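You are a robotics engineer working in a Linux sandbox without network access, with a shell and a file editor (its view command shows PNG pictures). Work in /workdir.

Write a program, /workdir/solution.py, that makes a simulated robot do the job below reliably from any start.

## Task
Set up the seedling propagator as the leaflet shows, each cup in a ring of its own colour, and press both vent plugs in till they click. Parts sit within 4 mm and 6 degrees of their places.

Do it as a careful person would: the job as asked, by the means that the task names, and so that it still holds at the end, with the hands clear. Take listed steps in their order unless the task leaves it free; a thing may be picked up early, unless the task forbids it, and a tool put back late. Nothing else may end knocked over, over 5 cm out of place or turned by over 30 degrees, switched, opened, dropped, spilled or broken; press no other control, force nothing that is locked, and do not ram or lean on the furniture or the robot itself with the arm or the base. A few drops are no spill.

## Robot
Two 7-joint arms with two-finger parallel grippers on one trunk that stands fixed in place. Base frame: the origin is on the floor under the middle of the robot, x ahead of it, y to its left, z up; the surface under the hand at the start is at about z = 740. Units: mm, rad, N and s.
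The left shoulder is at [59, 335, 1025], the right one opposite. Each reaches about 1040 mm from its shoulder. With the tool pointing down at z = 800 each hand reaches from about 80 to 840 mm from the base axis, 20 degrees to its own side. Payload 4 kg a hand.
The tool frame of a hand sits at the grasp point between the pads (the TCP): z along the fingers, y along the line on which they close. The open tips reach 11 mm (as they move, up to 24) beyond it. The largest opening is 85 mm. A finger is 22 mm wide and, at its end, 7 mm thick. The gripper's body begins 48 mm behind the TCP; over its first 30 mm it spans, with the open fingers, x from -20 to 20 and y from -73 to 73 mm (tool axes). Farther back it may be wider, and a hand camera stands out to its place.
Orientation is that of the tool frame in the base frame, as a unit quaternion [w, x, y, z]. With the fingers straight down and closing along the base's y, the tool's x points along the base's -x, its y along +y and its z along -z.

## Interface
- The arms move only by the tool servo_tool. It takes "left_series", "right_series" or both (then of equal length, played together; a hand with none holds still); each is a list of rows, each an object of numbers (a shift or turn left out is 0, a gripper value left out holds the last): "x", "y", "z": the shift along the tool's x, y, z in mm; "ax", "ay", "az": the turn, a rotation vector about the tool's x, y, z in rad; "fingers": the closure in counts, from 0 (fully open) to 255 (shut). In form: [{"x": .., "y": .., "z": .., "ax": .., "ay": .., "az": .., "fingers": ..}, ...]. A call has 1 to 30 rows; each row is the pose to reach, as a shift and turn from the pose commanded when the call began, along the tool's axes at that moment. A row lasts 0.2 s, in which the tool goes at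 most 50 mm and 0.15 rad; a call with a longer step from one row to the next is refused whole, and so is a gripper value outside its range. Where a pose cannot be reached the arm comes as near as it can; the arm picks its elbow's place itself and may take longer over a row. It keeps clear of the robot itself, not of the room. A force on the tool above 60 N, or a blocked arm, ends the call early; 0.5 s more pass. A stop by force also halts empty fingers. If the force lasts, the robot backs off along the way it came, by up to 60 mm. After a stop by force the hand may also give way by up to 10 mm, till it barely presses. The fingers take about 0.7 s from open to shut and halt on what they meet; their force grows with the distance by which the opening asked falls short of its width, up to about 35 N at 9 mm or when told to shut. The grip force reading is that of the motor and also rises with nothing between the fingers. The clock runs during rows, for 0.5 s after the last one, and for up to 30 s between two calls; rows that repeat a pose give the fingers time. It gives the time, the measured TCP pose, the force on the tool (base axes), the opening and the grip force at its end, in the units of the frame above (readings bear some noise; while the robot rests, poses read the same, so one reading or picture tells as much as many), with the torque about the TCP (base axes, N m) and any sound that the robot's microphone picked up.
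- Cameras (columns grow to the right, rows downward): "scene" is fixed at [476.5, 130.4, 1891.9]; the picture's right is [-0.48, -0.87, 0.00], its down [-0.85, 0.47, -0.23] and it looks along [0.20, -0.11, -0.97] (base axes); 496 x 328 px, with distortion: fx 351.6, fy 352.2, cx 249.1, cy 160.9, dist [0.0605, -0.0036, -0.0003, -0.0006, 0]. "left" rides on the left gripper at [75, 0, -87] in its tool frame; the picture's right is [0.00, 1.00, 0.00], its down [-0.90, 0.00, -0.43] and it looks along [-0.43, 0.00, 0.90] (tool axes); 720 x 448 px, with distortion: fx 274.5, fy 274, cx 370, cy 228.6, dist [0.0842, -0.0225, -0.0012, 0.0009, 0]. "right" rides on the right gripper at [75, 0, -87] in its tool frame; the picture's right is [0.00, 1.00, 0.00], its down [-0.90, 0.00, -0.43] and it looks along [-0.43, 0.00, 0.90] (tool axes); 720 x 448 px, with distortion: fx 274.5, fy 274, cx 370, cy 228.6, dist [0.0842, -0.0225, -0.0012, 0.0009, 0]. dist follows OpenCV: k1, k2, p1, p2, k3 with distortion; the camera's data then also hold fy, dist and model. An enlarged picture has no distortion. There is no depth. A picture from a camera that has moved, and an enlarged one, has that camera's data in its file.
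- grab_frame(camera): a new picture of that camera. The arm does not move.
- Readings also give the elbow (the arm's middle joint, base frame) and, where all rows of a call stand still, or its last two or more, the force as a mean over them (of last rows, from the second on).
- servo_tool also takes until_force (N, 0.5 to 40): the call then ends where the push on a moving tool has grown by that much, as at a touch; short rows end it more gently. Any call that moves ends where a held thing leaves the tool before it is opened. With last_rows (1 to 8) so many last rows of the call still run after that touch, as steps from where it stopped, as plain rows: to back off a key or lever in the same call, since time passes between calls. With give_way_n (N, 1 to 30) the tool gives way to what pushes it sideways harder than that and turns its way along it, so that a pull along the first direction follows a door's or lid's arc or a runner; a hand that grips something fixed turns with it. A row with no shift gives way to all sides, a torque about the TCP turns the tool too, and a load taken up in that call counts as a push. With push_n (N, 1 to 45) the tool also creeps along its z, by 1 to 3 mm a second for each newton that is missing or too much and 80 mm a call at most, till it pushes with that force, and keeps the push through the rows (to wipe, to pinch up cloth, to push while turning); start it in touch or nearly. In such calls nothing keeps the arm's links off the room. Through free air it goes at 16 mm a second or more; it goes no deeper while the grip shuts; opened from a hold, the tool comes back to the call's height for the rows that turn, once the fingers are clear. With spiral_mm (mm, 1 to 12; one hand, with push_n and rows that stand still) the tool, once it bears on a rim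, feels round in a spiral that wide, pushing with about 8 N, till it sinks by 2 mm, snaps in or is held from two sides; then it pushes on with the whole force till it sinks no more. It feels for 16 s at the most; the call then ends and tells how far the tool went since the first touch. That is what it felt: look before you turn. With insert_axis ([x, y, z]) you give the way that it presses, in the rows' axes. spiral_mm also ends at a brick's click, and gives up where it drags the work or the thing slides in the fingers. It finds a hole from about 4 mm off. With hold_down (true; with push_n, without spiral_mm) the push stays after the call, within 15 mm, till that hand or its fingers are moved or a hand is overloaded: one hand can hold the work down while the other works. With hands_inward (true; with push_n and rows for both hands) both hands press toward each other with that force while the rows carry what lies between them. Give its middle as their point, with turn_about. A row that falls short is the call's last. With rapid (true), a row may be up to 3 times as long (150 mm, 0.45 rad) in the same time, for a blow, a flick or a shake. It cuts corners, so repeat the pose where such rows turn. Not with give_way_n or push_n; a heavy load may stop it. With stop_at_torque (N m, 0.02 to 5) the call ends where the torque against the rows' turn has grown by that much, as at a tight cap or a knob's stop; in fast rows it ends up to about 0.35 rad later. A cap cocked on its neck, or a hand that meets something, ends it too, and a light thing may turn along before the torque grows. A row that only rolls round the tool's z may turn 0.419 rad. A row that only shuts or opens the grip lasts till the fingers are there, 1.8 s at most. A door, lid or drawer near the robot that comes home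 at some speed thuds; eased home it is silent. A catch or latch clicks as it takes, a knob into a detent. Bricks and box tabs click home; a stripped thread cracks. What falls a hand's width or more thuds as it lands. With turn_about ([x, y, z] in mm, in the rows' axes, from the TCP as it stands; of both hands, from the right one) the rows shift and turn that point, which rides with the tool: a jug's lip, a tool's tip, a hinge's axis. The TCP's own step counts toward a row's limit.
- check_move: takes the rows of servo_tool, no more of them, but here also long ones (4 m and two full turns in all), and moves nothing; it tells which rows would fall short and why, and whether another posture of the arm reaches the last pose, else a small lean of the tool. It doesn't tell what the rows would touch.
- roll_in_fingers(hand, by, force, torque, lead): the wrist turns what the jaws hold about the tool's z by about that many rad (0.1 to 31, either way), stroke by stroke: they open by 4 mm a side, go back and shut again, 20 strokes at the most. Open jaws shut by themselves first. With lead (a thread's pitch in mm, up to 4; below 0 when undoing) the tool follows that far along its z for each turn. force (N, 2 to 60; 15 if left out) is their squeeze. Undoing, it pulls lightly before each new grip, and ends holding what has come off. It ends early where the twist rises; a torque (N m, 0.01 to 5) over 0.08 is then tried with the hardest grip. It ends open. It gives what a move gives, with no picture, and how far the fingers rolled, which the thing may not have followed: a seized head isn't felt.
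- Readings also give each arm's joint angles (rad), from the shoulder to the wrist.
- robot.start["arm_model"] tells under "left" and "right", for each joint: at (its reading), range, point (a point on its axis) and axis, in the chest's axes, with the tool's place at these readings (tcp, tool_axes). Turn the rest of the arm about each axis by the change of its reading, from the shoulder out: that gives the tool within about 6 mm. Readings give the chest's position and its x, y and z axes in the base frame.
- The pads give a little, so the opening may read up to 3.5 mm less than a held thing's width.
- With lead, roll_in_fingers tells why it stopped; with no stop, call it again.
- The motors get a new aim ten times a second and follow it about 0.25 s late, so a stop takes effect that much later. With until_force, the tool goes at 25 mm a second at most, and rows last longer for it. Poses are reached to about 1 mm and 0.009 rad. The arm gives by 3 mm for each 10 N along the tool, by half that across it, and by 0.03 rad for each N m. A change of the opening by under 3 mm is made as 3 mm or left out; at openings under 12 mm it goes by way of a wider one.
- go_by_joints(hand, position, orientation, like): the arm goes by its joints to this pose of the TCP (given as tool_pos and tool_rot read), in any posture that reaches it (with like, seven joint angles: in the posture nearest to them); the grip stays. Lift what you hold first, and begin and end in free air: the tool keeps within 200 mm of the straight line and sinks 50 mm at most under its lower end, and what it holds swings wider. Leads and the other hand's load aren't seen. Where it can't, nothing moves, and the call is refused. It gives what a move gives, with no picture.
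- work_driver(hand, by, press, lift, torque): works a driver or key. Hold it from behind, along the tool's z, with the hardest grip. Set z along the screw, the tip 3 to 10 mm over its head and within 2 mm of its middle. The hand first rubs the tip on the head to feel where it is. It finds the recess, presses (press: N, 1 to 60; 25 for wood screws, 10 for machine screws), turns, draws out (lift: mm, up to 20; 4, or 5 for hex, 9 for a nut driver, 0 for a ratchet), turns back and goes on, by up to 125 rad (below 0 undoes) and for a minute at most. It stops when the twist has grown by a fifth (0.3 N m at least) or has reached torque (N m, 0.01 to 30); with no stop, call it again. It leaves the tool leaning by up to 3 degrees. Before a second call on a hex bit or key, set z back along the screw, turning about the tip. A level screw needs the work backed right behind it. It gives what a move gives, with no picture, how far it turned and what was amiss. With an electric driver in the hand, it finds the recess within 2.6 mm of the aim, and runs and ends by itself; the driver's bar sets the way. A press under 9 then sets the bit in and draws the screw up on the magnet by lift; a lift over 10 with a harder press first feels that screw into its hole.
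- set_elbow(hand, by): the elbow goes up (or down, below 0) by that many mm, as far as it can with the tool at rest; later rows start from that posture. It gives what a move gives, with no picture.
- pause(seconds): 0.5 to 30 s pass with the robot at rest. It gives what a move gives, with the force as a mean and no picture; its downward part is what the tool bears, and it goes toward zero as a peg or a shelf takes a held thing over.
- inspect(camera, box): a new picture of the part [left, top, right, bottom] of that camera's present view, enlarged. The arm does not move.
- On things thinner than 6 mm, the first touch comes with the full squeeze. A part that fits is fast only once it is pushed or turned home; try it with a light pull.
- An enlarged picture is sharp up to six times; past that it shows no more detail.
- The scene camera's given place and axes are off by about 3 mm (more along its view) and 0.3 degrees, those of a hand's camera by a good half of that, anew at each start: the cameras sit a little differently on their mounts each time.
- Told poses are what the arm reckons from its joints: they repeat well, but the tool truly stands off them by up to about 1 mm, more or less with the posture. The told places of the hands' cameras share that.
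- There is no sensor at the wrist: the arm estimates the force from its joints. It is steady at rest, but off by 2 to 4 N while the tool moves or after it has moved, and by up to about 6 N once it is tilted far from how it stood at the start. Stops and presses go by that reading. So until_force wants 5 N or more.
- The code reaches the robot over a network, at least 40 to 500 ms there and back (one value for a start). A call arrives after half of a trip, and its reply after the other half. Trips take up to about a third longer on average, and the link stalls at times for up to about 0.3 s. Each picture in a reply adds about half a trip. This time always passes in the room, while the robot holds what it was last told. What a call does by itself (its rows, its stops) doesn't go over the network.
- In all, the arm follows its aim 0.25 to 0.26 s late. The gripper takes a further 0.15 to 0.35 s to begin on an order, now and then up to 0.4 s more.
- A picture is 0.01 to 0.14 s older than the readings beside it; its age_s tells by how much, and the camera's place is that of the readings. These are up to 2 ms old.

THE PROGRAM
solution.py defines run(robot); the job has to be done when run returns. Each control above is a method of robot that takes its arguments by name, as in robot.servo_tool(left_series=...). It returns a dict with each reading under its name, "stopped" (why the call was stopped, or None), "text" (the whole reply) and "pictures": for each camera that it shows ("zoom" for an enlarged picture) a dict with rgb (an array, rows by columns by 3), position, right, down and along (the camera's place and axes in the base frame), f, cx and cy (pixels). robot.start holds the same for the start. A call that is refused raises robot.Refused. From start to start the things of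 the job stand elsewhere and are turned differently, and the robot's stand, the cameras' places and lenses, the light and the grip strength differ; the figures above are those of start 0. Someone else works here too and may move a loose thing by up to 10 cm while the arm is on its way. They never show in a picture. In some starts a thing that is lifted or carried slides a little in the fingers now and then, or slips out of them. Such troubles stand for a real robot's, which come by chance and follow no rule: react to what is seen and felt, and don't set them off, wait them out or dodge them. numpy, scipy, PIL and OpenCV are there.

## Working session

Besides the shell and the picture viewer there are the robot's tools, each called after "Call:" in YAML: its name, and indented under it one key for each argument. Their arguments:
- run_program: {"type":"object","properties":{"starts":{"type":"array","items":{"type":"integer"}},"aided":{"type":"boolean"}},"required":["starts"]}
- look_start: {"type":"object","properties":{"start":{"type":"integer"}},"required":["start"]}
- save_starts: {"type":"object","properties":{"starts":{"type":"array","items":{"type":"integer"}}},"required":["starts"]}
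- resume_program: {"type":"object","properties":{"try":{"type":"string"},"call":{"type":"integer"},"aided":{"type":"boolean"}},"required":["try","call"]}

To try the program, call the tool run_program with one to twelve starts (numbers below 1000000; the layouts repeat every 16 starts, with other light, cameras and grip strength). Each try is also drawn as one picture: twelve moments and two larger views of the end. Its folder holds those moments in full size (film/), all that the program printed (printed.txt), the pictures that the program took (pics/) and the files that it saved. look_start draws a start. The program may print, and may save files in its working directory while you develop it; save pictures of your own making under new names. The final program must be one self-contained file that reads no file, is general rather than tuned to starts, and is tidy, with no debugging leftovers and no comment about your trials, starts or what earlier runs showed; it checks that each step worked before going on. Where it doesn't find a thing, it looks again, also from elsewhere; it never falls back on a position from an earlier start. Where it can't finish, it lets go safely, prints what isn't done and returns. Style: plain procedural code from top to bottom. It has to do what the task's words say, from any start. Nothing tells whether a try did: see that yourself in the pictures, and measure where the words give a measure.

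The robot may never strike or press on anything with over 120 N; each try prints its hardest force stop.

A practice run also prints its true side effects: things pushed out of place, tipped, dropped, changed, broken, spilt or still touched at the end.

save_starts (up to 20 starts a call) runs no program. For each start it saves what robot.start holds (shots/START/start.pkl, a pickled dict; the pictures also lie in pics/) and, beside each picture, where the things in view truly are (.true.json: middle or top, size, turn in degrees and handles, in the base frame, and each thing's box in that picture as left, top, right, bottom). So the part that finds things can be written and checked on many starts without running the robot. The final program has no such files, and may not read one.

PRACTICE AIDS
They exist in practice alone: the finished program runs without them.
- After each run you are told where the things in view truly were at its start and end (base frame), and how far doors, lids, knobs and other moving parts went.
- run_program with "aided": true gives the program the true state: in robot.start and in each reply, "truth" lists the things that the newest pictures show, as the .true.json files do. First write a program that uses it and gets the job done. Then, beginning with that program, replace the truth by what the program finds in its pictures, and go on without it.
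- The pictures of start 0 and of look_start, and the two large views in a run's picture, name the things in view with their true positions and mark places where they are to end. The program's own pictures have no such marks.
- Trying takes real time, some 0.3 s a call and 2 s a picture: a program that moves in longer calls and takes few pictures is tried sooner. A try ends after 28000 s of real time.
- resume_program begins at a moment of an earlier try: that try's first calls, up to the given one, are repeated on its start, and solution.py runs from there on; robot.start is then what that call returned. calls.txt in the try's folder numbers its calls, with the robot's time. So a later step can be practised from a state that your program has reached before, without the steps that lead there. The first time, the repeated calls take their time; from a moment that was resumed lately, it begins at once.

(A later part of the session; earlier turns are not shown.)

```bash
cd /workdir; sed -n 1,480p solution.py
```

```text
"""Sets up the seedling propagator: legs, deck, cups, dome and vent plugs, in the leaflet's order.

A pose of a thing is [x, y, yaw in degrees, height of its underside above the table].
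That of a fallen part lies under the spot where it is gripped, with the yaw toward its top.
A station of a hand is [x, y, z, az, tilt]: its TCP, the heading of its camera side and its lean from the vertical.
"""
from contextlib import suppress
from functools import lru_cache
from itertools import islice, product

import cv2
import numpy as np
from scipy.spatial.transform import Rotation

TABLE = 740.0
SIDE = {'left': 1, 'right': -1}
WRIST = 309.5
FOREARM = 400.0
REACH = 718.0
PLAIN_POSTURE = [0.0, 0.3, 0.0, 1.8, 0.0, 0.4, 0.0]

SOCKETS = [(-99, 62.5), (99, 62.5), (-99, -62.5), (99, -62.5)]
RINGS = [(0, 42), (-66, 42), (66, 42), (0, -42), (-66, -42), (66, -42)]
VENTS = [(-75, 0), (75, 0)]

# The leaflet's steps: for each part its carrier, its places on that, and its height above the base's underside.
STEPS = {'leg': ('base', SOCKETS, 4), 'deck': ('base', [(0, 0)], 38), 'cup': ('deck', RINGS, 9),
         'dome': ('base', [(0, 0)], 18), 'plug': ('dome', VENTS, 125)}
# The heights at which a loose part may be inside the base: that of its place; a cup may also stand on the deck.
LEVELS = {**{part: (level,) for part, (_, _, level) in STEPS.items()}, 'cup': (9, 42)}
ROUND = ('leg', 'cup', 'plug')
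BIG = ('deck', 'dome')
FALLEN = {'fallen leg': 'leg', 'fallen cup': 'cup'}

# Things as upright blocks: middle (u, v), half sizes, rounding, top. The table's block is the wall at its right end.
SHAPES = {
    'table': [(705, 0, 100, 2000, 0, 2000)],
    'leaflet': [(0, v + 100, 210, 100, 0, 1.7 * (v + 20)) for v in range(0, 141, 20)],
    'base': [(0, 0, 130, 95, 0, 4), *[(u, v, 0, 0, 13, 11) for u, v in SOCKETS],
             *[(0, side * (95 - half), 130, half, 0, top) for side in (-1, 1) for half, top in ((1.5, 30), (5, 18))],
             *[(side * (130 - half), 0, half, 95, 0, top) for side in (-1, 1) for half, top in ((1.5, 30), (5, 18))]],
    'deck': [(0, 0, 110, 75, 0, 4), (0, 0, 25, 3, 0, 32)],
    'dome': [(0, 0, 125, 90, 0, 105), (0, 0, 30, 6, 0, 131)],
    'leg': [(0, 0, 0, 0, 11, 33), (0, 0, 0, 0, 3, 45)],
    'cup': [(0, 0, 0, 0, 22.5, 50), (0, 0, 0, 0, 18, 85)],
    'plug': [(0, 0, 0, 0, 13, 19)],
    'fallen leg': [(0, 0, 24, 11, 0, 28)],
    'fallen cup': [(0, 0, 44, 22.5, 0, 52)],
}

S = {}


class Mishap(Exception):
    """A step didn't work."""


# ---------------------------------------------------------------- geometry

def unit(az):
    return np.array([np.cos(np.radians(az)), np.sin(np.radians(az)), 0.0])


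def up(h):
    return np.array([0.0, 0.0, h])


def wrap(angle, period=360.0):
    return (angle + period / 2) % period - period / 2


def apart(a, b):
    return float(np.hypot(a[0] - b[0], a[1] - b[1]))


def place(pose, uv=(0, 0), h=0.0):
    """The points at uv in a thing's own axes, h above its underside."""
    return np.r_[pose[:2], TABLE + pose[3] + h] + np.asarray(uv, float) @ [unit(pose[2]), unit(pose[2] + 90)]


def within(pose, points, half_u, half_v):
    """Whether all the points lie in a rectangle round a pose."""
    uv = (points[..., :2] - pose[:2]) @ np.c_[unit(pose[2]), unit(pose[2] + 90)][:2]
    return bool((np.abs(uv) <= (half_u, half_v)).all())


def circle(radius, n, centre=(0, 0)):
    a = np.linspace(0, 2 * np.pi, n, endpoint=False)
    return np.c_[np.cos(a), np.sin(a)] * radius + centre


def patch(us, vs):
    return np.array([(u, v) for u in us for v in vs], float)


def frame(half_u, half_v, gap=8.0, corner=0.0):
    """Points along a rectangle's sides."""
    us = np.linspace(corner - half_u, half_u - corner, int(2 * half_u / gap) + 1)
    vs = np.linspace(corner - half_v, half_v - corner, int(2 * half_v / gap) + 1)
    return np.vstack([patch(us, (-half_v, half_v)), patch((-half_u, half_u), vs)])


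@lru_cache(maxsize=None)
def underside(kind):
    _, _, half_u, half_v, radius, _ = SHAPES[kind][0]
    return circle(radius, 8) if radius else patch(np.linspace(-half_u, half_u, 11), np.linspace(-half_v, half_v, 9))


def height(kind):
    return SHAPES[kind][-1][5]


def axes(station):
    (ca, ct), (sa, st) = np.cos(np.radians(station[3:])), np.sin(np.radians(station[3:]))
    return np.array([[ca * ct, sa, ca * st], [sa * ct, -ca, sa * st], [st, 0, -ct]])


def holding(pose, az, tilt, middle):
    """The station at which a point of the tool frame is at a pose."""
    station = np.array([0.0, 0.0, 0.0, az, tilt])
    station[:3] = place(pose) - axes(station) @ middle
    return station


def shifted(station, rise=0.0, back=0.0):
    return station + np.r_[up(rise) - back * unit(station[3]), 0, 0]


def wrist(station):
    return station[:3] - WRIST * axes(station)[:, 2]


def arm(hand, station):
    """The line from the shoulder to the wrist."""
    return wrist(station) - (59, 335 * SIDE[hand], 1025)


def tip(width):
    """How far the fingertips reach beyond the TCP at an opening."""
    return np.sqrt(57.5 ** 2 - (width / 2 - 5.7) ** 2) - 33.0


def finger_points(width):
    """The outline of the finger on the tool's +y side."""
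    sections = ((0, 11, 7), (9, 11, 9), (18, 11, 13), (28, 13, 18), (38, 14, 24), (50, 19, 32), (62, 20, 32))
    return np.array([(x, width / 2 + y, tip(width) - back) for back, half, thick in sections
                     for x in (-half, 0, half) for y in np.linspace(0, thick, 2 if thick < 15 else 3)])


@lru_cache(maxsize=None)
def tool_points(width):
    """The outline of fingers, gripper body, wrist and camera in the tool frame."""
    finger = finger_points(width)
    body = [(x, y, z) for z in (-55, -68) for x in (-20, 20) for y in np.linspace(-1, 1, 11) * max(width / 2 + 31, 58)]
    neck = [(x * (40 if z > -130 else 48), y * (64 if z > -90 else 48), z)
            for z in range(-78, -311, -16) for x, y in circle(1, 20)]
    camera = [(x, y, z) for x in (55, 75, 100) for y in (-22, 0, 22) for z in (-80, -125)]
    return np.vstack([finger, finger * [1, -1, 1], body, neck, camera])


def gaps(points, solid):
    """How far points stay from each of the blocks."""
    c, s = np.cos(np.radians(solid[:, 2])), np.sin(np.radians(solid[:, 2]))
    dx, dy = points[:, :1] - solid[:, 0], points[:, 1:2] - solid[:, 1]
    du = np.maximum(np.abs(dx * c + dy * s) - solid[:, 3], 0)
    dv = np.maximum(np.abs(dy * c - dx * s) - solid[:, 4], 0)
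    side = np.maximum(np.sqrt(du * du + dv * dv) - solid[:, 5], 0)
    return np.sqrt((side ** 2 + np.maximum(points[:, 2:] - solid[:, 6], 0) ** 2).min(0))

# ---------------------------------------------------------------- seeing

RED, GREEN, BLUE = np.eye(3)
ANY = np.zeros(3)


def round_edge(radius, top, low, rises, centre=(0, 0)):
    """A circular edge; a radius below 0 is a hole. The colour `rises` grows on leaving the material."""
    out = circle(1, int(np.clip(3 * abs(radius), 12, 48)))
    return [(*(centre + abs(radius) * n), *(np.sign(radius) * n), top, low, *rises) for n in out]


def straight_edges(half_u, half_v, top, low, rises, gap, corner):
    return [(u, v, np.trunc(u / half_u), np.trunc(v / half_v), top, low, *rises)
            for u, v in frame(half_u, half_v, gap, corner)]


def vent_edges(centre):
    return round_edge(13.5, 110.5, 105, RED, centre) + round_edge(-8.2, 109.5, 105, RED, centre)


# Edges for exact fits: place, outward normal, height of the wall's top and foot, colour step.
EDGES = {kind: np.array(rows, float) for kind, rows in {
    'base': straight_edges(130, 95, 29.5, 0.5, RED, 4, 10),
    'deck': [row for uv in RINGS for row in round_edge(27.7, 6, 4.5, -RED, uv) + round_edge(-23, 6, 4.5, -RED, uv)],
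    'dome': vent_edges(VENTS[0]) + vent_edges(VENTS[1]) + straight_edges(30, 6, 130, 105, RED, 2, 3),
    'vent': vent_edges((0, 0)),
    'plug': round_edge(7, 19, 19, -BLUE) + round_edge(13, 16.5, 5, BLUE),
    'cup': round_edge(-20.3, 47.5, 44, -RED) + round_edge(22.5, 47.5, 33, ANY),
    'leg': round_edge(11, 5.5, 0.5, 4 * (GREEN - BLUE)) + round_edge(7.4, 33, 6, ANY) + 3 * round_edge(2.3, 45, 45, -GREEN),
    'socket': round_edge(-10.9, 11, 5, 2 * GREEN) + round_edge(12.9, 11, 6, 4 * RED),
}.items()}


def flanks(profile, scale, margin=0.0):
    """Points on both sides of a lying part's axis, from its radius at places along it."""
    return np.array([(u, side * (scale * radius + margin)) for u, radius in profile for side in (-1, 1)])


CUP_PROFILE = [(-37, 15), (-31, 16), (-25, 17), (-19, 18), (-13, 19.5), (-4, 22.5), (2, 22.5)]
LEG_PROFILE = [(-22, 11), (-20, 11), (-12, 7.4), (-5, 7.4), (1, 7.4), (6, 7.4), (15, 2.5), (18, 2.5)]

# Patterns for searching: colour class, whether it is wanted there, height, places.
PATTERNS = {
    'table': [('lit', True, 0, frame(588, 338, 12)), ('lit', False, 0, frame(612, 362, 12))],
    'base': [('green', True, 27, frame(127, 92)), ('green', False, 15, frame(146, 111))],
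    'deck': [('dark', True, 4, np.vstack([frame(105, 72.5, 8, 20), patch((-95, -80, -65, -50, 50, 65, 80, 95), (-8, 8))])),
             ('dark', False, 5, np.vstack([circle(25.3, 16, uv) for uv in RINGS]))],
    'dome': [('green', True, 109, np.vstack([circle(11, 12, uv) for uv in VENTS])),
             ('green', True, 126, patch(range(-25, 26, 5), (-2.5, 0, 2.5))),
             ('green', False, 108, np.vstack([circle(r, 12, uv) for uv in VENTS for r in (3, 21)]))],
    'leaflet': [('paper', True, 8, patch(range(-205, 206, 10), (5,))), ('table', True, 0, patch(range(-205, 206, 10), (-10,))),
                ('green', True, 150, patch([u + du for u in range(-142, 159, 100) for du in (-15, 0, 15)], (88,))),
                ('green', False, 150, patch(range(-100, 101, 100), (88,))), ('green', False, 122, patch(range(-205, 206, 10), (72,)))],
    'cup': [('plant', True, 45, np.vstack([circle(r, 16) for r in (6, 12, 17)])), ('plant', False, 46, circle(25, 32))],
    'plug': [('orange', True, 18, circle(10.3, 16)), ('orange', False, 19, circle(2.5, 4)), ('orange', False, 12, circle(21, 16))],
    'leg': [('metal', True, 4, circle(8.5, 16)), ('metal', True, 25, circle(3.5, 6)),
            ('ground', True, 2, np.vstack([circle(r, 24) for r in (15, 21)]))],
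    'fallen cup': [('pot', True, 20, np.vstack([flanks(CUP_PROFILE, scale) for scale in (0.3, 0.83)])),
                   ('pot', False, 20, np.vstack([flanks(CUP_PROFILE, 1, 4.5), patch((-47, 13), (-12, -4, 4, 12))])),
                   ('plant', True, 28, patch(range(10, 26, 3), (-2.5, 0, 2.5)))],
    'fallen leg': [('metal', True, 9, np.vstack([flanks(LEG_PROFILE, scale) for scale in (0.2, 0.75)])),
                   ('ground', True, 8, np.vstack([flanks(LEG_PROFILE, 1, 4), patch((-30,), (-7, 0, 7)), [(27, 0)]]))],
}
CLEAR_MATCH = 0.2
BURNT = 245
CELL = 2.5
GRID_X, GRID_Y = np.arange(400, 1300, CELL), np.arange(-850, 850, CELL)


def ramp(value, zero, one):
    return np.clip((value - zero) / (one - zero), 0, 1)


def pixels(pic, points):
    """Where points of the base frame fall in a picture; those out of its view fall far outside."""
    ray = (points - pic['position']) @ np.c_[pic['right'], pic['down'], pic['along']]
    depth = np.maximum(ray[..., 2], 1.0)
    x, y = ray[..., 0] / depth, ray[..., 1] / depth
    k1, k2, p1, p2, k3 = pic.get('dist', np.zeros(5))
    r2 = np.minimum(x * x + y * y, 2.5)
    gain = 1 + r2 * (k1 + r2 * (k2 + r2 * k3))
    x, y = x * gain + 2 * p1 * x * y + p2 * (r2 + 2 * x * x), y * gain + p1 * (r2 + 2 * y * y) + 2 * p2 * x * y
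    uv = np.stack([pic['cx'] + pic['f'] * x, pic['cy'] + pic.get('fy', pic['f']) * y], -1)
    return np.clip(uv, -2000, 3000).astype(np.float32)


def sample(image, uv):
    return cv2.remap(image, uv, None, cv2.INTER_LINEAR)


def log_colours(rgb):
    """Red and blue against green, and brightness, as logarithms."""
    r, g, b = np.log(cv2.GaussianBlur(rgb.astype(np.float32), (0, 0), 0.8) + 6).transpose(2, 0, 1)
    return np.dstack([r - g, b - g, g])


def table_tint(pics):
    """The commonest pale colour in front of the robot is the table's; it serves as each camera's white balance."""
    points = np.stack(np.meshgrid(np.arange(560, 1000, 4), np.arange(-500, 500, 4), [TABLE]), -1)[:, :, 0]
    seen = np.vstack([sample(log_colours(pic['rgb']), pixels(pic, points)).reshape(-1, 3) for pic in pics])
    seen = seen[(seen[:, 2] > 0) & (seen[:, 0] + seen[:, 2] < np.log(BURNT + 6)) & (seen[:, 0] > -0.15)]
    seen = seen[seen[:, 2] > np.percentile(seen[:, 2], 35), :2]
    tint = np.median(seen, 0)
    for radius in (0.1, 0.06, 0.04, 0.03, 0.03):
        tint = np.median(seen[np.linalg.norm(seen - tint, axis=1) < radius], 0)
    return tint


def restored(rgb, tint):
    """Where green or red is burnt out, takes it to be at least as strong against the next channel as in the table."""
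    r, g, b = rgb.astype(np.float32).transpose(2, 0, 1)
    g = np.where(g > BURNT, np.maximum(g, b * np.exp(-tint[1])), g)
    r = np.where(r > BURNT, np.maximum(r, g * np.exp(tint[0])), r)
    return np.dstack([r, g, b]).astype(np.float32)


def hide(pic, points):
    """Leaves what lies behind a solid with these corners out of account."""
    cv2.fillConvexPoly(pic['free'], cv2.convexHull(pixels(pic, points).round().astype(np.int32)), 0)


def develop(pic, p, R, width, tint):
    """Adds to a hand camera's picture what the fingers leave free, its levelled colours and its colour classes."""
    pic['free'] = np.pad(np.ones(np.subtract(pic['rgb'].shape[:2], 2), np.float32), 1)
    finger = finger_points(width)
    finger = (finger - [0, width / 2, 0]) * [1, 0.7, 1] + [0, width / 2, 0]
    knuckle = np.vstack([finger[finger[:, 2] < tip(width) - 30], [(x, y, -58) for x in (-20, 20) for y in (8, 60)]])
    body = np.array([(x, y, z) for x in (-20, 20) for y in (-60, 60) for z in (-48, -60)])
    for part in (finger[finger[:, 2] > tip(width) - 40], knuckle, body):
        for mirror in ([1, 1, 1], [1, -1, 1]):
            hide(pic, p + part * mirror @ R.T)
    rgb = restored(pic['rgb'], tint)
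    a, b, light = (log_colours(rgb) - np.r_[tint, 0].astype(np.float32)).transpose(2, 0, 1)
    plain = ramp(np.hypot(a, b), 0.07, 0.03)
    level = np.percentile(light[(plain > 0.5) | (light > np.percentile(light, 99))], 65)
    light = light - level
    green = ramp(a, -0.08, -0.25) * ramp(b - 0.6 * a, -0.3, -0.1)
    table = plain * ramp(light, -1.0, -0.7)
    grey = ramp(b, 0.015, 0.06) * ramp(abs(a + 0.04), 0.14, 0.08) * ramp(light, -1.1, -0.8)
    pic.update(
        free=cv2.erode(pic['free'], np.ones((5, 5))), green=green, table=table, ground=np.maximum(table, green),
        paper=np.maximum(grey, rgb[..., 2] > BURNT),
        levelled=cv2.GaussianBlur(rgb, (0, 0), 0.7) / np.exp(level + np.r_[tint[0], 0, tint[1]]).astype(np.float32),
        lit=table * ramp(light, -0.48, -0.29),
        metal=grey * ramp(light, 0.2, 0.08),
        dark=ramp(light, -0.45, -0.8) * ramp(np.hypot(a, b - 0.05), 0.35, 0.2),
        pot=np.maximum(np.maximum(grey, ramp(a, 0.08, 0.2)), ramp(b, -0.45, -0.7) * ramp(a, -0.1, 0.0)),
        plant=ramp(0.6 * np.minimum(a, 0) - b, 0.1, 0.26) * ramp(a, 0.11, 0.05),
        orange=np.maximum(ramp(a, 0.12, 0.3), (rgb[..., 0] > BURNT) * ramp(b, -0.1, -0.2)) * ramp(-b - 0.25 * a, 0.0, 0.06))
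    return pic


def plan_view(pics, colour, h, xs, ys):
    """A colour class as seen from above on the level at a height: its weighted sum over the pictures, and the weight."""
    points = np.stack(np.meshgrid(xs, ys, [TABLE + h], indexing='ij'), -1)[:, :, 0]
    total, weight = np.zeros((2, len(xs), len(ys)), np.float32)
    for pic in pics:
        uv, ray = pixels(pic, points), points - pic['position']
        steep = ray[..., 2] ** 2 / (ray ** 2).sum(-1)
        w = sample(pic['free'], uv) * steep * (steep > 0.2)
        total += w * sample(pic[colour], uv)
        weight += w
    return total / np.maximum(weight, 1e-3) * (weight > 0), (weight > 0).astype(np.float32)


def find(pics, kind, level=0.0, near=None, span=30.0, yaws=(0,), most=1):
    """The best matches of a thing's pattern as (score, pose), anywhere or within a span of a place."""
    size = max(np.linalg.norm(layer[3], axis=1).max() for layer in PATTERNS[kind])
    xs, ys = GRID_X, GRID_Y
    if near is not None:
        xs, ys = (c + CELL * np.arange(-int((span + size) / CELL) - 2, int((span + size) / CELL) + 3) for c in near[:2])
    views = [plan_view(pics, colour, level + h, xs, ys) for colour, _, h, _ in PATTERNS[kind]]
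    best, best_yaw = np.zeros((2, len(xs), len(ys)), np.float32)
    for yaw in yaws:
        score = np.ones_like(best)
        for (_, wanted, _, places), (shown, seen) in zip(PATTERNS[kind], views):
            cells = np.round(places @ np.array([unit(yaw)[:2], unit(yaw + 90)[:2]]) / CELL).astype(int)
            half = np.abs(cells).max()
            kernel = np.zeros((2 * half + 1,) * 2, np.float32)
            np.add.at(kernel, tuple((cells + half).T), 1 / len(cells))
            hits, visible = (cv2.filter2D(m, -1, kernel, borderType=cv2.BORDER_CONSTANT) for m in (shown, seen))
            score *= np.clip((hits if wanted else visible - hits) / np.maximum(visible, 0.6), 0, 1)
        best_yaw[score > best] = yaw
        best = np.maximum(best, score)
    if near is not None:
        best *= np.hypot(xs[:, None] - near[0], ys - near[1]) <= span
    matches = []
    for _ in range(most):
        i, j = np.unravel_index(best.argmax(), best.shape)
        matches.append((float(best[i, j]), np.array([xs[i], ys[j], best_yaw[i, j], level])))
        best *= np.hypot(xs[:, None] - xs[i], ys - ys[j]) > 1.3 * size
    return matches


def edge_match(pic, kind, poses, blur):
    """For each pose, how clearly the picture shows the thing's edges there (0 to 1)."""
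    edges = EDGES[kind]
    turn = np.exp(1j * np.radians(poses[:, 2:3]))
    at = poses[:, :1] + 1j * poses[:, 1:2] + turn * (edges[:, 0] + 1j * edges[:, 1])
    out = turn * (edges[:, 2] + 1j * edges[:, 3])
    eye = pic['position']
    wall_seen = ((eye[0] + 1j * eye[1] - at) * out.conj()).real > 0
    z = TABLE + poses[:, 3:] + np.where(wall_seen, edges[:, 5], edges[:, 4])
    gap = max(1.3 * (eye[2] - z.mean()) / pic['f'], blur)
    inner, outer = (pixels(pic, np.dstack([q.real, q.imag, z])) for q in (at - gap * out, at + gap * out))
    step = sample(pic['levelled'], outer) - sample(pic['levelled'], inner)
    step = np.where(edges[:, 6:].any(1), np.maximum((step * edges[:, 6:]).sum(-1), 0), np.abs(step).mean(-1))
    visible = sample(pic['free'], inner) * sample(pic['free'], outer)
    return (step / (step + 0.15) * visible).sum(1) / max(visible.sum(1).max(), 0.25 * len(edges))


def fit(pic, kind, pose, span=4.0):
    """Refines a pose by the thing's edges; gives the match and the pose. Big things get some play in height, too."""
    size = np.abs(EDGES[kind][:, :2]).max()
    turns = np.degrees(1 / size) if size > 50 else 0.0
    best = pose
    for step, n in ((span / 6, 6), (0.6, 2), (0.4, 1), (0.4, 1), (0.2, 1), (0.2, 1), (0.1, 1), (0.1, 1)):
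        k = np.arange(-n, n + 1) * step
        tries = best + np.stack(np.meshgrid(k, k, k[::1 + (n > 2)] * turns if turns else [0.0],
                                            k * 2 if turns and n < 6 else [0.0]), -1).reshape(-1, 4)
        match = edge_match(pic, kind, tries, 0.7 * step) * (1 - 0.001 * (tries[:, 3] - pose[3]) ** 2)
        best = tries[match.argmax()]
    return float(match.max()), best


def best_fit(pic, kind, poses, span):
    return max((fit(pic, kind, pose, span) for pose in poses), key=lambda result: result[0])


def share(pics, colour, points):
    """How much of a colour class the pictures show at the points; NaN if these are mostly hidden."""
    uvs = [pixels(pic, points[None]) for pic in pics]
    seen = sum(sample(pic['free'], uv).sum() for pic, uv in zip(pics, uvs))
    shown = sum((sample(pic[colour], uv) * sample(pic['free'], uv)).sum() for pic, uv in zip(pics, uvs))
    return shown / seen if seen > 0.6 * len(points) else np.nan


def shows(pics, kind, pose):
    """False if the pictures clearly show no such thing at a pose."""
    colour, _, h, places = PATTERNS[kind][0]
    return not share(pics, colour, place(pose, places, h)) < 0.15


def colour_at(pics, pose, radius, h, centre=(0, 0)):
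    """The colour of a cup's rim or of a ring; None if it is hidden."""
    uvs = [pixels(pic, place(pose, circle(radius, 24, centre), h)[None]) for pic in pics]
    seen = np.vstack([sample(pic['levelled'], uv)[sample(pic['free'], uv) > 0.5] for pic, uv in zip(pics, uvs)])
    if len(seen) < 4:
        return None
    r, g, b = np.log(seen + 0.03).T
    red, blue = np.median(r - g), np.median(b - g)
    return 'yellow' if blue + 0.5 * red < -0.21 else 'red' if red > 0.04 else 'white'


def own_colour(pics, kind, pose):
    return colour_at(pics, pose, 21.7, 46.5) if kind == 'cup' else None


# ---------------------------------------------------------------- what stands where

def things(*kinds):
    return [thing for thing in S['things'] if thing['kind'] in kinds]


def the(kind):
    return things(kind)[0]


def fitted(kind):
    return [thing for thing in things(kind) if thing['slot'] is not None]


def open_slots(kind):
    taken = [thing['slot'] for thing in fitted(kind)]
    return [slot for slot in range(len(STEPS[kind][1])) if slot not in taken]


def slot_pose(kind, slot):
    _, places, level = STEPS[kind]
    base = the('base')['pose']
    return np.r_[place(base, places[slot])[:2], base[2], level]


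def slot_colour(kind, slot):
    return S['rings'][slot] if kind == 'cup' else None


def set_base(pose):
    """Notes where the base is, and with it all that has been fitted."""
    base = the('base')
    base['pose'] = np.r_[pose[:2], base['pose'][2] + wrap(pose[2] - base['pose'][2], 180), 0]
    for thing in S['things']:
        if thing['slot'] is not None:
            thing['pose'] = slot_pose(thing['kind'], thing['slot'])


def on_table(points):
    return within(the('table')['pose'], points, 595, 345)


def blocks_of(some):
    """Things as blocks: x, y, yaw, half sizes, rounding and top of each."""
    rows = [(*place(thing['pose'], (u, v))[:2], thing['pose'][2], *size, TABLE + thing['pose'][3] + top)
            for thing in some for u, v, *size, top in SHAPES[thing['kind']]]
    return np.array(rows, float).reshape(-1, 7)


def blocks(but=None):
    """All that a hand has to keep off."""
    return blocks_of(thing for thing in S['things'] if thing is not but)
```

Call:
run_program:
  starts: [1026,1027,1028,1029,1030,1031,1032,1033,1034,1035]
  aided: false

```text
start 1026: the program ran to its end; ended at 604 s after 343 calls; force stops 0; side effects: none; picture: runs/051_start1026/film.png
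truly, at the start (base frame, mm): deck leg middle [642.0, 162.0, 762.0], turned 152.0 degrees; deck leg middle [596.0, 456.0, 762.0], turned 114.0 degrees; deck leg middle [624.0, 279.0, 762.0], turned 155.0 degrees; deck leg middle [595.0, 112.0, 762.0], turned -45.0 degrees; cup deck middle [913.0, -286.0, 756.0], turned -113.0 degrees; red seedling cup middle [713.0, -363.0, 782.0], turned -168.0 degrees; white seedling cup middle [630.0, -413.0, 782.0], turned -12.0 degrees; yellow seedling cup middle [563.0, -160.0, 782.0], turned 131.0 degrees; yellow seedling cup middle [581.0, -272.0, 782.0], turned -172.0 degrees; white seedling cup middle [630.0, -41.0, 782.0], turned -164.0 degrees; red seedling cup middle [722.0, -203.0, 782.0], turned 122.0 degrees; clear dome middle [764.0, 322.0, 805.0], turned -91.0 degrees; vent plug middle [538.0, 236.0, 749.0], turned 80.0 degrees; vent plug middle [569.0, -21.0, 749.0], turned 16.0 degrees
truly, at the end (base frame, mm): deck leg middle [709.0, -95.0, 766.0], turned 156.0 degrees; deck leg middle [710.0, 103.0, 766.0], turned 114.0 degrees; deck leg middle [836.0, 103.0, 766.0], turned 156.0 degrees; deck leg middle [835.0, -94.0, 766.0], turned -72.0 degrees; cup deck middle [772.0, 4.0, 794.0], turned -90.0 degrees; red seedling cup middle [731.0, -63.0, 791.0], turned -115.0 degrees; white seedling cup middle [731.0, 5.0, 791.0], turned 19.0 degrees; yellow seedling cup middle [731.0, 69.0, 791.0], turned 122.0 degrees; yellow seedling cup middle [815.0, -63.0, 791.0], turned -109.0 degrees; white seedling cup middle [815.0, 4.0, 791.0], turned 173.0 degrees; red seedling cup middle [815.0, 70.0, 791.0], turned 90.0 degrees; clear dome middle [771.0, 5.0, 823.0], turned -90.0 degrees; vent plug middle [772.0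, 80.0, 874.0], turned 72.0 degrees; vent plug middle [771.0, -70.0, 874.0], turned 8.0 degrees
The propagator is set up.

start 1027: the program ran to its end; ended at 785 s after 416 calls; force stops 0; side effects: none; picture: runs/051_start1027/film.png
truly, at the start (base frame, mm): deck leg middle [634.0, 153.0, 762.0], turned -123.0 degrees; deck leg middle [602.0, 363.0, 762.0], turned 19.0 degrees; deck leg middle [647.0, 340.0, 762.0], turned 30.0 degrees; deck leg middle [503.0, 172.0, 762.0], turned -98.0 degrees; cup deck middle [871.0, -390.0, 756.0], turned 46.0 degrees; red seedling cup middle [572.0, -3.0, 782.0], turned -105.0 degrees; white seedling cup middle [563.0, -257.0, 782.0], turned 75.0 degrees; yellow seedling cup middle [619.0, -374.0, 782.0], turned -63.0 degrees; yellow seedling cup middle [736.0, -201.0, 782.0], turned 159.0 degrees; white seedling cup middle [633.0, -82.0, 782.0], turned 90.0 degrees; red seedling cup middle [652.0, -193.0, 782.0], turned -27.0 degrees; clear dome middle [790.0, 328.0, 805.0], turned -87.0 degrees; vent plug middle [565.0, 122.0, 749.0], turned -17.0 degrees; vent plug middle [576.0, -125.0, 749.0], turned -119.0 degrees; propagator base middle [773.0, 5.0, 755.0], turned -90.0 degrees
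truly, at the end (base frame, mm): deck leg middle [836.0, -93.0, 766.0], turned -155.0 degrees; deck leg middle [710.0, 104.0, 766.0], turned 28.0 degrees; deck leg middle [836.0, 105.0, 766.0], turned 35.0 degrees; deck leg middle [710.0, -94.0, 766.0], turned -101.0 degrees; cup deck middle [774.0, 6.0, 794.0], turned 90.0 degrees; red seedling cup middle [816.0, 72.0, 791.0], turned -142.0 degrees; white seedling cup middle [817.0, 6.0, 791.0], turned 66.0 degrees; yellow seedling cup middle [815.0, -60.0, 791.0], turned 13.0 degrees; yellow seedling cup middle [732.0, 72.0, 791.0], turned 136.0 degrees; white seedling cup middle [731.0, 5.0, 791.0], turned 94.0 degrees; red seedling cup middle [731.0, -60.0, 791.0], turned 13.0 degrees; clear dome middle [774.0, 6.0, 823.0], turned -90.0 degrees; vent plug middle [774.0, 81.0, 874.0], turned -14.0 degrees; vent plug middle [774.0, -69.0, 874.0], turned -120.0 degrees
Looking again, as the fallen leg is not where it was
Looking again, as the right hand did not get through: stopped in row 6 (right hand): the held thing left the tool; the commanded pose is now the measured one
Looking again, as the right hand did not get through: stopped in row 3 (right hand): the held thing left the tool; the commanded pose is now the measured one
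The propagator is set up.

start 1028: the program ran to its end; ended at 816 s after 375 calls; force stops 0; side effects: none; picture: runs/051_start1028/film.png
truly, at the start (base frame, mm): deck leg middle [573.0, -174.0, 762.0], turned 50.0 degrees; deck leg middle [727.0, 70.0, 762.0], turned -167.0 degrees; deck leg middle [664.0, -51.0, 762.0], turned -14.0 degrees; deck leg middle [607.0, 45.0, 762.0], turned -58.0 degrees; cup deck middle [849.0, -394.0, 756.0], turned 89.0 degrees; red seedling cup middle [683.0, -503.0, 782.0], turned -66.0 degrees; white seedling cup middle [706.0, -412.0, 782.0], turned -111.0 degrees; yellow seedling cup middle [647.0, -129.0, 782.0], turned 114.0 degrees; yellow seedling cup middle [671.0, -207.0, 782.0], turned -68.0 degrees; white seedling cup middle [670.0, -321.0, 782.0], turned 88.0 degrees; red seedling cup middle [609.0, -399.0, 782.0], turned 11.0 degrees; clear dome middle [804.0, 270.0, 805.0], turned -68.0 degrees; vent plug middle [611.0, -269.0, 749.0], turned -26.0 degrees; vent plug middle [628.0, 184.0, 749.0], turned -158.0 degrees
truly, at the end (base frame, mm): deck leg middle [761.0, -195.0, 766.0], turned 25.0 degrees; deck leg middle [760.0, 4.0, 766.0], turned -140.0 degrees; deck leg middle [800.0, -107.0, 753.0], turned -153.0 degrees; deck leg middle [886.0, 4.0, 766.0], turned -49.0 degrees; cup deck middle [849.0, -394.0, 756.0], turned 89.0 degrees; red seedling cup middle [683.0, -503.0, 782.0], turned -66.0 degrees; white seedling cup middle [706.0, -412.0, 782.0], turned -111.0 degrees; yellow seedling cup middle [647.0, -129.0, 782.0], turned 114.0 degrees; yellow seedling cup middle [671.0, -207.0, 782.0], turned -68.0 degrees; white seedling cup middle [670.0, -321.0,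 782.0], turned 88.0 degrees; red seedling cup middle [609.0, -399.0, 782.0], turned 11.0 degrees; clear dome middle [804.0, 270.0, 805.0], turned -68.0 degrees; vent plug middle [611.0, -269.0, 749.0], turned -26.0 degrees; vent plug middle [628.0, 184.0, 749.0], turned -158.0 degrees; propagator base middle [824.0, -95.0, 755.0], turned -90.0 degrees; leaflet middle [1099.0, -133.0, 873.0], turned -85.0 degrees
Looking again, as a leg is out of its place
Looking again, as the right hand did not get through: it fell short
Looking again, as there is no free way for the right hand
Looking again, as there is no free way for the right hand
Looking again, as there is no free way for the right hand
Looking again, as there is no free way for the right hand
Looking again, as there is no free way for the right hand
Looking again, as there is no free way for the right hand
Looking again, as there is no free way for the right hand
Looking again, as there is no free way for the right hand
Stopped, as there is no free way for the right hand
Not done: 1 leg(s) not fitted, 1 deck(s) not fitted, 6 cup(s) not fitted, 1 dome(s) not fitted, 2 plug(s) not fitted

start 1029: the program ran to its end; ended at 640 s after 341 calls; force stops 0; side effects: none; picture: runs/051_start1029/film.png
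truly, at the start (base frame, mm): deck leg middle [573.0, 32.0, 762.0], turned -1.0 degrees; deck leg middle [604.0, 313.0, 762.0], turned -76.0 degrees; deck leg middle [687.0, 441.0, 762.0], turned 138.0 degrees; deck leg middle [628.0, 239.0, 762.0], turned -123.0 degrees; cup deck middle [812.0, -338.0, 756.0], turned -86.0 degrees; red seedling cup middle [652.0, -226.0, 782.0], turned -88.0 degrees; white seedling cup middle [669.0, -303.0, 782.0], turned -144.0 degrees; yellow seedling cup middle [538.0, -261.0, 782.0], turned -127.0 degrees; yellow seedling cup middle [601.0, -458.0, 782.0], turned 156.0 degrees; white seedling cup middle [529.0, -362.0, 782.0], turned 27.0 degrees; red seedling cup middle [606.0, -83.0, 782.0], turned -125.0 degrees; clear dome middle [939.0, 301.0, 805.0], turned -172.0 degrees; vent plug middle [577.0, -181.0, 749.0], turned 75.0 degrees; vent plug middle [712.0, 142.0, 749.0], turned 143.0 degrees; propagator base middle [773.0, -45.0, 755.0], turned -90.0 degrees
truly, at the end (base frame, mm): deck leg middle [834.0, -143.0, 766.0], turned -23.0 degrees; deck leg middle [835.0, 55.0, 766.0], turned -63.0 degrees; deck leg middle [709.0, 56.0, 766.0], turned 137.0 degrees; deck leg middle [708.0, -142.0, 766.0], turned -129.0 degrees; cup deck middle [772.0, -43.0, 794.0], turned -90.0 degrees; red seedling cup middle [730.0, -109.0, 791.0], turned -50.0 degrees; white seedling cup middle [731.0, -42.0, 791.0], turned -146.0 degrees; yellow seedling cup middle [730.0, 24.0, 791.0], turned -121.0 degrees; yellow seedling cup middle [814.0, -108.0, 791.0], turned -126.0 degrees; white seedling cup middle [815.0, -43.0, 791.0], turned 41.0 degrees; red seedling cup middle [815.0, 24.0, 791.0], turned -161.0 degrees; clear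 dome middle [772.0, -44.0, 823.0], turned 90.0 degrees; vent plug middle [771.0, -119.0, 874.0], turned 76.0 degrees; vent plug middle [772.0, 31.0, 874.0], turned 147.0 degrees
The propagator is set up.

start 1030: the program ran to its end; ended at 631 s after 338 calls; force stops 0; side effects: none; picture: runs/051_start1030/film.png
truly, at the start (base frame, mm): deck leg middle [715.0, 264.0, 762.0], turned -85.0 degrees; deck leg middle [685.0, 101.0, 762.0], turned -65.0 degrees; deck leg middle [731.0, 87.0, 762.0], turned -111.0 degrees; deck leg middle [537.0, 213.0, 762.0], turned 68.0 degrees; cup deck middle [917.0, -500.0, 756.0], turned -85.0 degrees; red seedling cup middle [717.0, -332.0, 782.0], turned 148.0 degrees; white seedling cup middle [592.0, -333.0, 782.0], turned 178.0 degrees; yellow seedling cup middle [676.0, -635.0, 782.0], turned -151.0 degrees; yellow seedling cup middle [607.0, -431.0, 782.0], turned 65.0 degrees; white seedling cup middle [604.0, -118.0, 782.0], turned 15.0 degrees; red seedling cup middle [723.0, -440.0, 782.0], turned -106.0 degrees; clear dome middle [908.0, 230.0, 805.0], turned -178.0 degrees; vent plug middle [636.0, -51.0, 749.0], turned 117.0 degrees; vent plug middle [647.0, -213.0, 749.0], turned -108.0 degrees
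truly, at the end (base frame, mm): deck leg middle [708.0, -45.0, 766.0], turned -67.0 degrees; deck leg middle [710.0, -243.0, 766.0], turned -100.0 degrees; deck leg middle [834.0, -45.0, 766.0], turned 73.0 degrees; cup deck middle [772.0, -144.0, 794.0], turned -90.0 degrees; red seedling cup middle [814.0, -77.0, 791.0], turned 136.0 degrees; white seedling cup middle [731.0, -144.0, 791.0], turned -168.0 degrees; yellow seedling cup middle [814.0, -209.0, 791.0], turned -58.0 degrees; yellow seedling cup middle [731.0, -78.0, 791.0], turned 34.0 degrees; white seedling cup middle [814.0, -143.0, 791.0], turned -2.0 degrees; red seedling cup middle [730.0, -210.0, 791.0], turned -49.0 degrees; clear dome middle [772.0, -143.0, 823.0], turned 90.0 degrees; vent plug middle [772.0, -68.0, 874.0], turned 102.0 degrees; vent plug middle [772.0, -218.0, 874.0], turned -99.0 degrees
The propagator is set up.

start 1031: the program ran to its end; ended at 787 s after 375 calls; force stops 0; side effects: none; picture: runs/051_start1031/film.png
truly, at the start (base frame, mm): deck leg middle [655.0, 290.0, 762.0], turned 28.0 degrees; deck leg middle [592.0, -39.0, 762.0], turned -129.0 degrees; deck leg middle [677.0, -2.0, 762.0], turned -81.0 degrees; deck leg middle [569.0, 153.0, 762.0], turned -140.0 degrees; cup deck middle [908.0, -483.0, 756.0], turned -163.0 degrees; red seedling cup middle [634.0, -153.0, 782.0], turned 150.0 degrees; white seedling cup middle [669.0, -251.0, 782.0], turned 43.0 degrees; yellow seedling cup middle [597.0, -476.0, 782.0], turned 117.0 degrees; yellow seedling cup middle [767.0, -292.0, 782.0], turned -1.0 degrees; white seedling cup middle [621.0, -353.0, 782.0], turned -61.0 degrees; red seedling cup middle [701.0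, -388.0, 782.0], turned -132.0 degrees; clear dome middle [867.0, 274.0, 805.0], turned 15.0 degrees; vent plug middle [706.0, 74.0, 749.0], turned 66.0 degrees; vent plug middle [699.0, 122.0, 749.0], turned -1.0 degrees; propagator base middle [823.0, -95.0, 755.0], turned -90.0 degrees
truly, at the end (base frame, mm): deck leg middle [758.0, 2.0, 766.0], turned 39.0 degrees; deck leg middle [760.0, -195.0, 766.0], turned -147.0 degrees; deck leg middle [884.0, 3.0, 766.0], turned -140.0 degrees; cup deck middle [822.0, -97.0, 794.0], turned -90.0 degrees; red seedling cup middle [864.0, -29.0, 791.0], turned 145.0 degrees; white seedling cup middle [864.0, -95.0, 791.0], turned 41.0 degrees; yellow seedling cup middle [864.0, -162.0, 791.0], turned 172.0 degrees; yellow seedling cup middle [780.0, -30.0, 791.0], turned -23.0 degrees; white seedling cup middle [780.0, -96.0, 791.0], turned -41.0 degrees; red seedling cup middle [780.0, -163.0, 791.0], turned -86.0 degrees; clear dome middle [823.0, -95.0, 823.0], turned -90.0 degrees; vent plug middle [823.0, -170.0, 874.0], turned 57.0 degrees; vent plug middle [822.0, -20.0, 874.0], turned 24.0 degrees
The propagator is set up.

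start 1032: the program ran to its end; ended at 768 s after 351 calls; force stops 0; side effects: none; picture: runs/051_start1032/film.png
truly, at the start (base frame, mm): deck leg middle [627.0, -29.0, 762.0], turned 77.0 degrees; deck leg middle [609.0, 237.0, 762.0], turned 91.0 degrees; deck leg middle [546.0, 14.0, 762.0], turned 30.0 degrees; deck leg middle [652.0, 104.0, 762.0], turned 94.0 degrees; cup deck middle [824.0, -368.0, 756.0], turned -90.0 degrees; red seedling cup middle [661.0, -454.0, 782.0], turned 2.0 degrees; white seedling cup middle [550.0, -283.0, 782.0], turned -62.0 degrees; yellow seedling cup middle [669.0, -574.0, 782.0], turned 23.0 degrees; yellow seedling cup middle [618.0, -374.0, 782.0], turned -16.0 degrees; white seedling cup middle [589.0, -166.0, 782.0], turned 86.0 degrees; red seedling cup middle [683.0, -279.0, 782.0], turned 18.0 degrees; clear dome middle [888.0, 288.0, 805.0], turned -155.0 degrees; vent plug middle [586.0, 133.0, 749.0], turned -104.0 degrees; vent plug middle [549.0, -59.0, 749.0], turned -23.0 degrees
truly, at the end (base frame, mm): deck leg middle [710.0, -196.0, 766.0], turned 43.0 degrees; deck leg middle [709.0, 2.0, 766.0], turned 105.0 degrees; deck leg middle [837.0, -195.0, 766.0], turned 18.0 degrees; deck leg middle [835.0, 3.0, 766.0], turned 113.0 degrees; cup deck middle [773.0, -97.0, 794.0], turned -89.0 degrees; red seedling cup middle [732.0, -163.0, 791.0], turned 56.0 degrees; white seedling cup middle [731.0, -97.0, 791.0], turned -49.0 degrees; yellow seedling cup middle [816.0, -162.0, 791.0], turned 105.0 degrees; yellow seedling cup middle [730.0, -31.0, 791.0], turned -49.0 degrees; white seedling cup middle [815.0, -96.0, 791.0], turned 77.0 degrees; red seedling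 cup middle [815.0, -31.0, 791.0], turned -4.0 degrees; clear dome middle [774.0, -98.0, 823.0], turned 91.0 degrees; vent plug middle [773.0, -23.0, 874.0], turned -108.0 degrees; vent plug middle [775.0, -173.0, 874.0], turned -39.0 degrees
Looking again, as a leg has been moved
The propagator is set up.

start 1033: the program ran to its end; ended at 818 s after 425 calls; force stops 0; side effects: none; picture: runs/051_start1033/film.png
truly, at the start (base frame, mm): deck leg middle [671.0, 174.0, 762.0], turned 106.0 degrees; deck leg middle [679.0, 300.0, 762.0], turned 83.0 degrees; deck leg middle [632.0, 215.0, 762.0], turned -4.0 degrees; deck leg middle [582.0, 97.0, 762.0], turned -132.0 degrees; cup deck middle [872.0, -285.0, 756.0], turned -102.0 degrees; red seedling cup middle [716.0, -384.0, 782.0], turned -55.0 degrees; white seedling cup middle [651.0, 87.0, 782.0], turned -62.0 degrees; yellow seedling cup middle [608.0, -384.0, 782.0], turned 7.0 degrees; yellow seedling cup middle [715.0, -263.0, 782.0], turned -38.0 degrees; white seedling cup middle [615.0, -245.0, 782.0], turned -89.0 degrees; red seedling cup middle [641.0, -50.0, 782.0], turned -178.0 degrees; clear dome middle [835.0, 325.0, 805.0], turned 75.0 degrees; vent plug middle [604.0, 12.0, 749.0], turned -16.0 degrees; vent plug middle [674.0, -166.0, 749.0], turned 166.0 degrees; propagator base middle [823.0, 5.0, 755.0], turned -90.0 degrees
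truly, at the end (base frame, mm): deck leg middle [761.0, -93.0, 766.0], turned 113.0 degrees; deck leg middle [761.0, 105.0, 766.0], turned 89.0 degrees; deck leg middle [887.0, 105.0, 766.0], turned 0.0 degrees; deck leg middle [887.0, -93.0, 766.0], turned -156.0 degrees; cup deck middle [824.0, 6.0, 794.0], turned -90.0 degrees; red seedling cup middle [782.0, -60.0, 791.0], turned 1.0 degrees; white seedling cup middle [782.0, 7.0, 791.0], turned -64.0 degrees; yellow seedling cup middle [865.0, -60.0, 791.0], turned 59.0 degrees; yellow seedling cup middle [782.0, 72.0, 791.0], turned -45.0 degrees; white seedling cup middle [865.0, 6.0, 791.0], turned -87.0 degrees; red seedling cup middle [866.0, 73.0, 791.0], turned 166.0 degrees; clear dome middle [823.0, 4.0, 823.0], turned 90.0 degrees; vent plug middle [824.0, 79.0, 874.0], turned -4.0 degrees; vent plug middle [823.0, -71.0, 874.0], turned 170.0 degrees
Looking again, as a leg has been moved
Looking again, as the cup is not between the fingers
The propagator is set up.

start 1034: the program ran to its end; ended at 743 s after 379 calls; force stops 0; side effects: none; picture: runs/051_start1034/film.png
truly, at the start (base frame, mm): deck leg middle [647.0, 240.0, 762.0], turned 32.0 degrees; deck leg middle [548.0, 417.0, 762.0], turned 134.0 degrees; deck leg middle [641.0, 310.0, 762.0], turned -104.0 degrees; deck leg middle [588.0, 237.0, 762.0], turned -147.0 degrees; cup deck middle [732.0, -217.0, 756.0], turned -79.0 degrees; red seedling cup middle [581.0, -272.0, 782.0], turned -147.0 degrees; white seedling cup middle [543.0, 46.0, 782.0], turned 60.0 degrees; yellow seedling cup middle [820.0, -403.0, 782.0], turned -2.0 degrees; yellow seedling cup middle [627.0, -35.0, 782.0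], turned -169.0 degrees; white seedling cup middle [613.0, 30.0, 782.0], turned 176.0 degrees; red seedling cup middle [568.0, -182.0, 782.0], turned -174.0 degrees; clear dome middle [841.0, 433.0, 805.0], turned -151.0 degrees; vent plug middle [626.0, 143.0, 749.0], turned 143.0 degrees; vent plug middle [543.0, -64.0, 749.0], turned 59.0 degrees
truly, at the end (base frame, mm): deck leg middle [835.0, -44.0, 766.0], turned -4.0 degrees; deck leg middle [707.0, 153.0, 766.0], turned 130.0 degrees; deck leg middle [833.0, 154.0, 766.0], turned -94.0 degrees; deck leg middle [709.0, -45.0, 766.0], turned 133.0 degrees; cup deck middle [771.0, 55.0, 794.0], turned -89.0 degrees; red seedling cup middle [730.0, -12.0, 791.0], turned -107.0 degrees; white seedling cup middle [729.0, 54.0, 791.0], turned 68.0 degrees; yellow seedling cup middle [814.0, -11.0, 791.0], turned 65.0 degrees; yellow seedling cup middle [728.0, 121.0, 791.0], turned 175.0 degrees; white seedling cup middle [813.0, 55.0, 791.0], turned -167.0 degrees; red seedling cup middle [813.0, 122.0, 791.0], turned 164.0 degrees; clear dome middle [772.0, 53.0, 823.0], turned -89.0 degrees; vent plug middle [771.0, 128.0, 874.0], turned 145.0 degrees; vent plug middle [773.0, -22.0, 874.0], turned 55.0 degrees
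The propagator is set up.

start 1035: the program ran to its end; ended at 808 s after 405 calls; force stops 0; side effects: none; picture: runs/051_start1035/film.png
truly, at the start (base frame, mm): deck leg middle [634.0, 6.0, 762.0], turned 113.0 degrees; deck leg middle [722.0, 71.0, 762.0], turned -101.0 degrees; deck leg middle [681.0, 154.0, 762.0], turned -80.0 degrees; deck leg middle [620.0, 122.0, 762.0], turned -113.0 degrees; cup deck middle [876.0, -469.0, 756.0], turned 92.0 degrees; red seedling cup middle [711.0, -325.0, 782.0], turned -175.0 degrees; white seedling cup middle [611.0, -97.0, 782.0], turned 168.0 degrees; yellow seedling cup middle [678.0, -532.0, 782.0], turned 23.0 degrees; yellow seedling cup middle [616.0, -276.0, 782.0], turned -124.0 degrees; white seedling cup middle [551.0, -450.0, 782.0], turned 21.0 degrees; red seedling cup middle [682.0, -428.0, 782.0], turned 95.0 degrees; clear dome middle [841.0, 276.0, 805.0], turned -114.0 degrees; vent plug middle [642.0, 252.0, 749.0], turned 114.0 degrees; vent plug middle [580.0, 196.0, 749.0], turned -67.0 degrees; propagator base middle [773.0, -95.0, 755.0], turned -90.0 degrees
truly, at the end (base frame, mm): deck leg middle [836.0, -195.0, 766.0], turned 99.0 degrees; deck leg middle [710.0, -195.0, 766.0], turned 170.0 degrees; deck leg middle [710.0, 3.0, 766.0], turned -53.0 degrees; deck leg middle [836.0, 3.0, 766.0], turned -97.0 degrees; cup deck middle [774.0, -96.0, 794.0], turned 90.0 degrees; red seedling cup middle [817.0, -29.0, 791.0], turned 179.0 degrees; white seedling cup middle [732.0, -95.0, 791.0], turned 151.0 degrees; yellow seedling cup middle [816.0, -161.0, 791.0], turned 101.0 degrees; yellow seedling cup middle [733.0, -29.0, 791.0], turned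 -125.0 degrees; white seedling cup middle [817.0, -96.0, 791.0], turned 40.0 degrees; red seedling cup middle [731.0, -162.0, 791.0], turned 144.0 degrees; clear dome middle [774.0, -96.0, 823.0], turned -90.0 degrees; vent plug middle [774.0, -21.0, 874.0], turned 99.0 degrees
Looking again, as the right hand did not get through: stopped in row 3 (right hand): the held thing left the tool; the commanded pose is now the measured one
Looking again, as the cup is not between the fingers
The propagator is set up.
```

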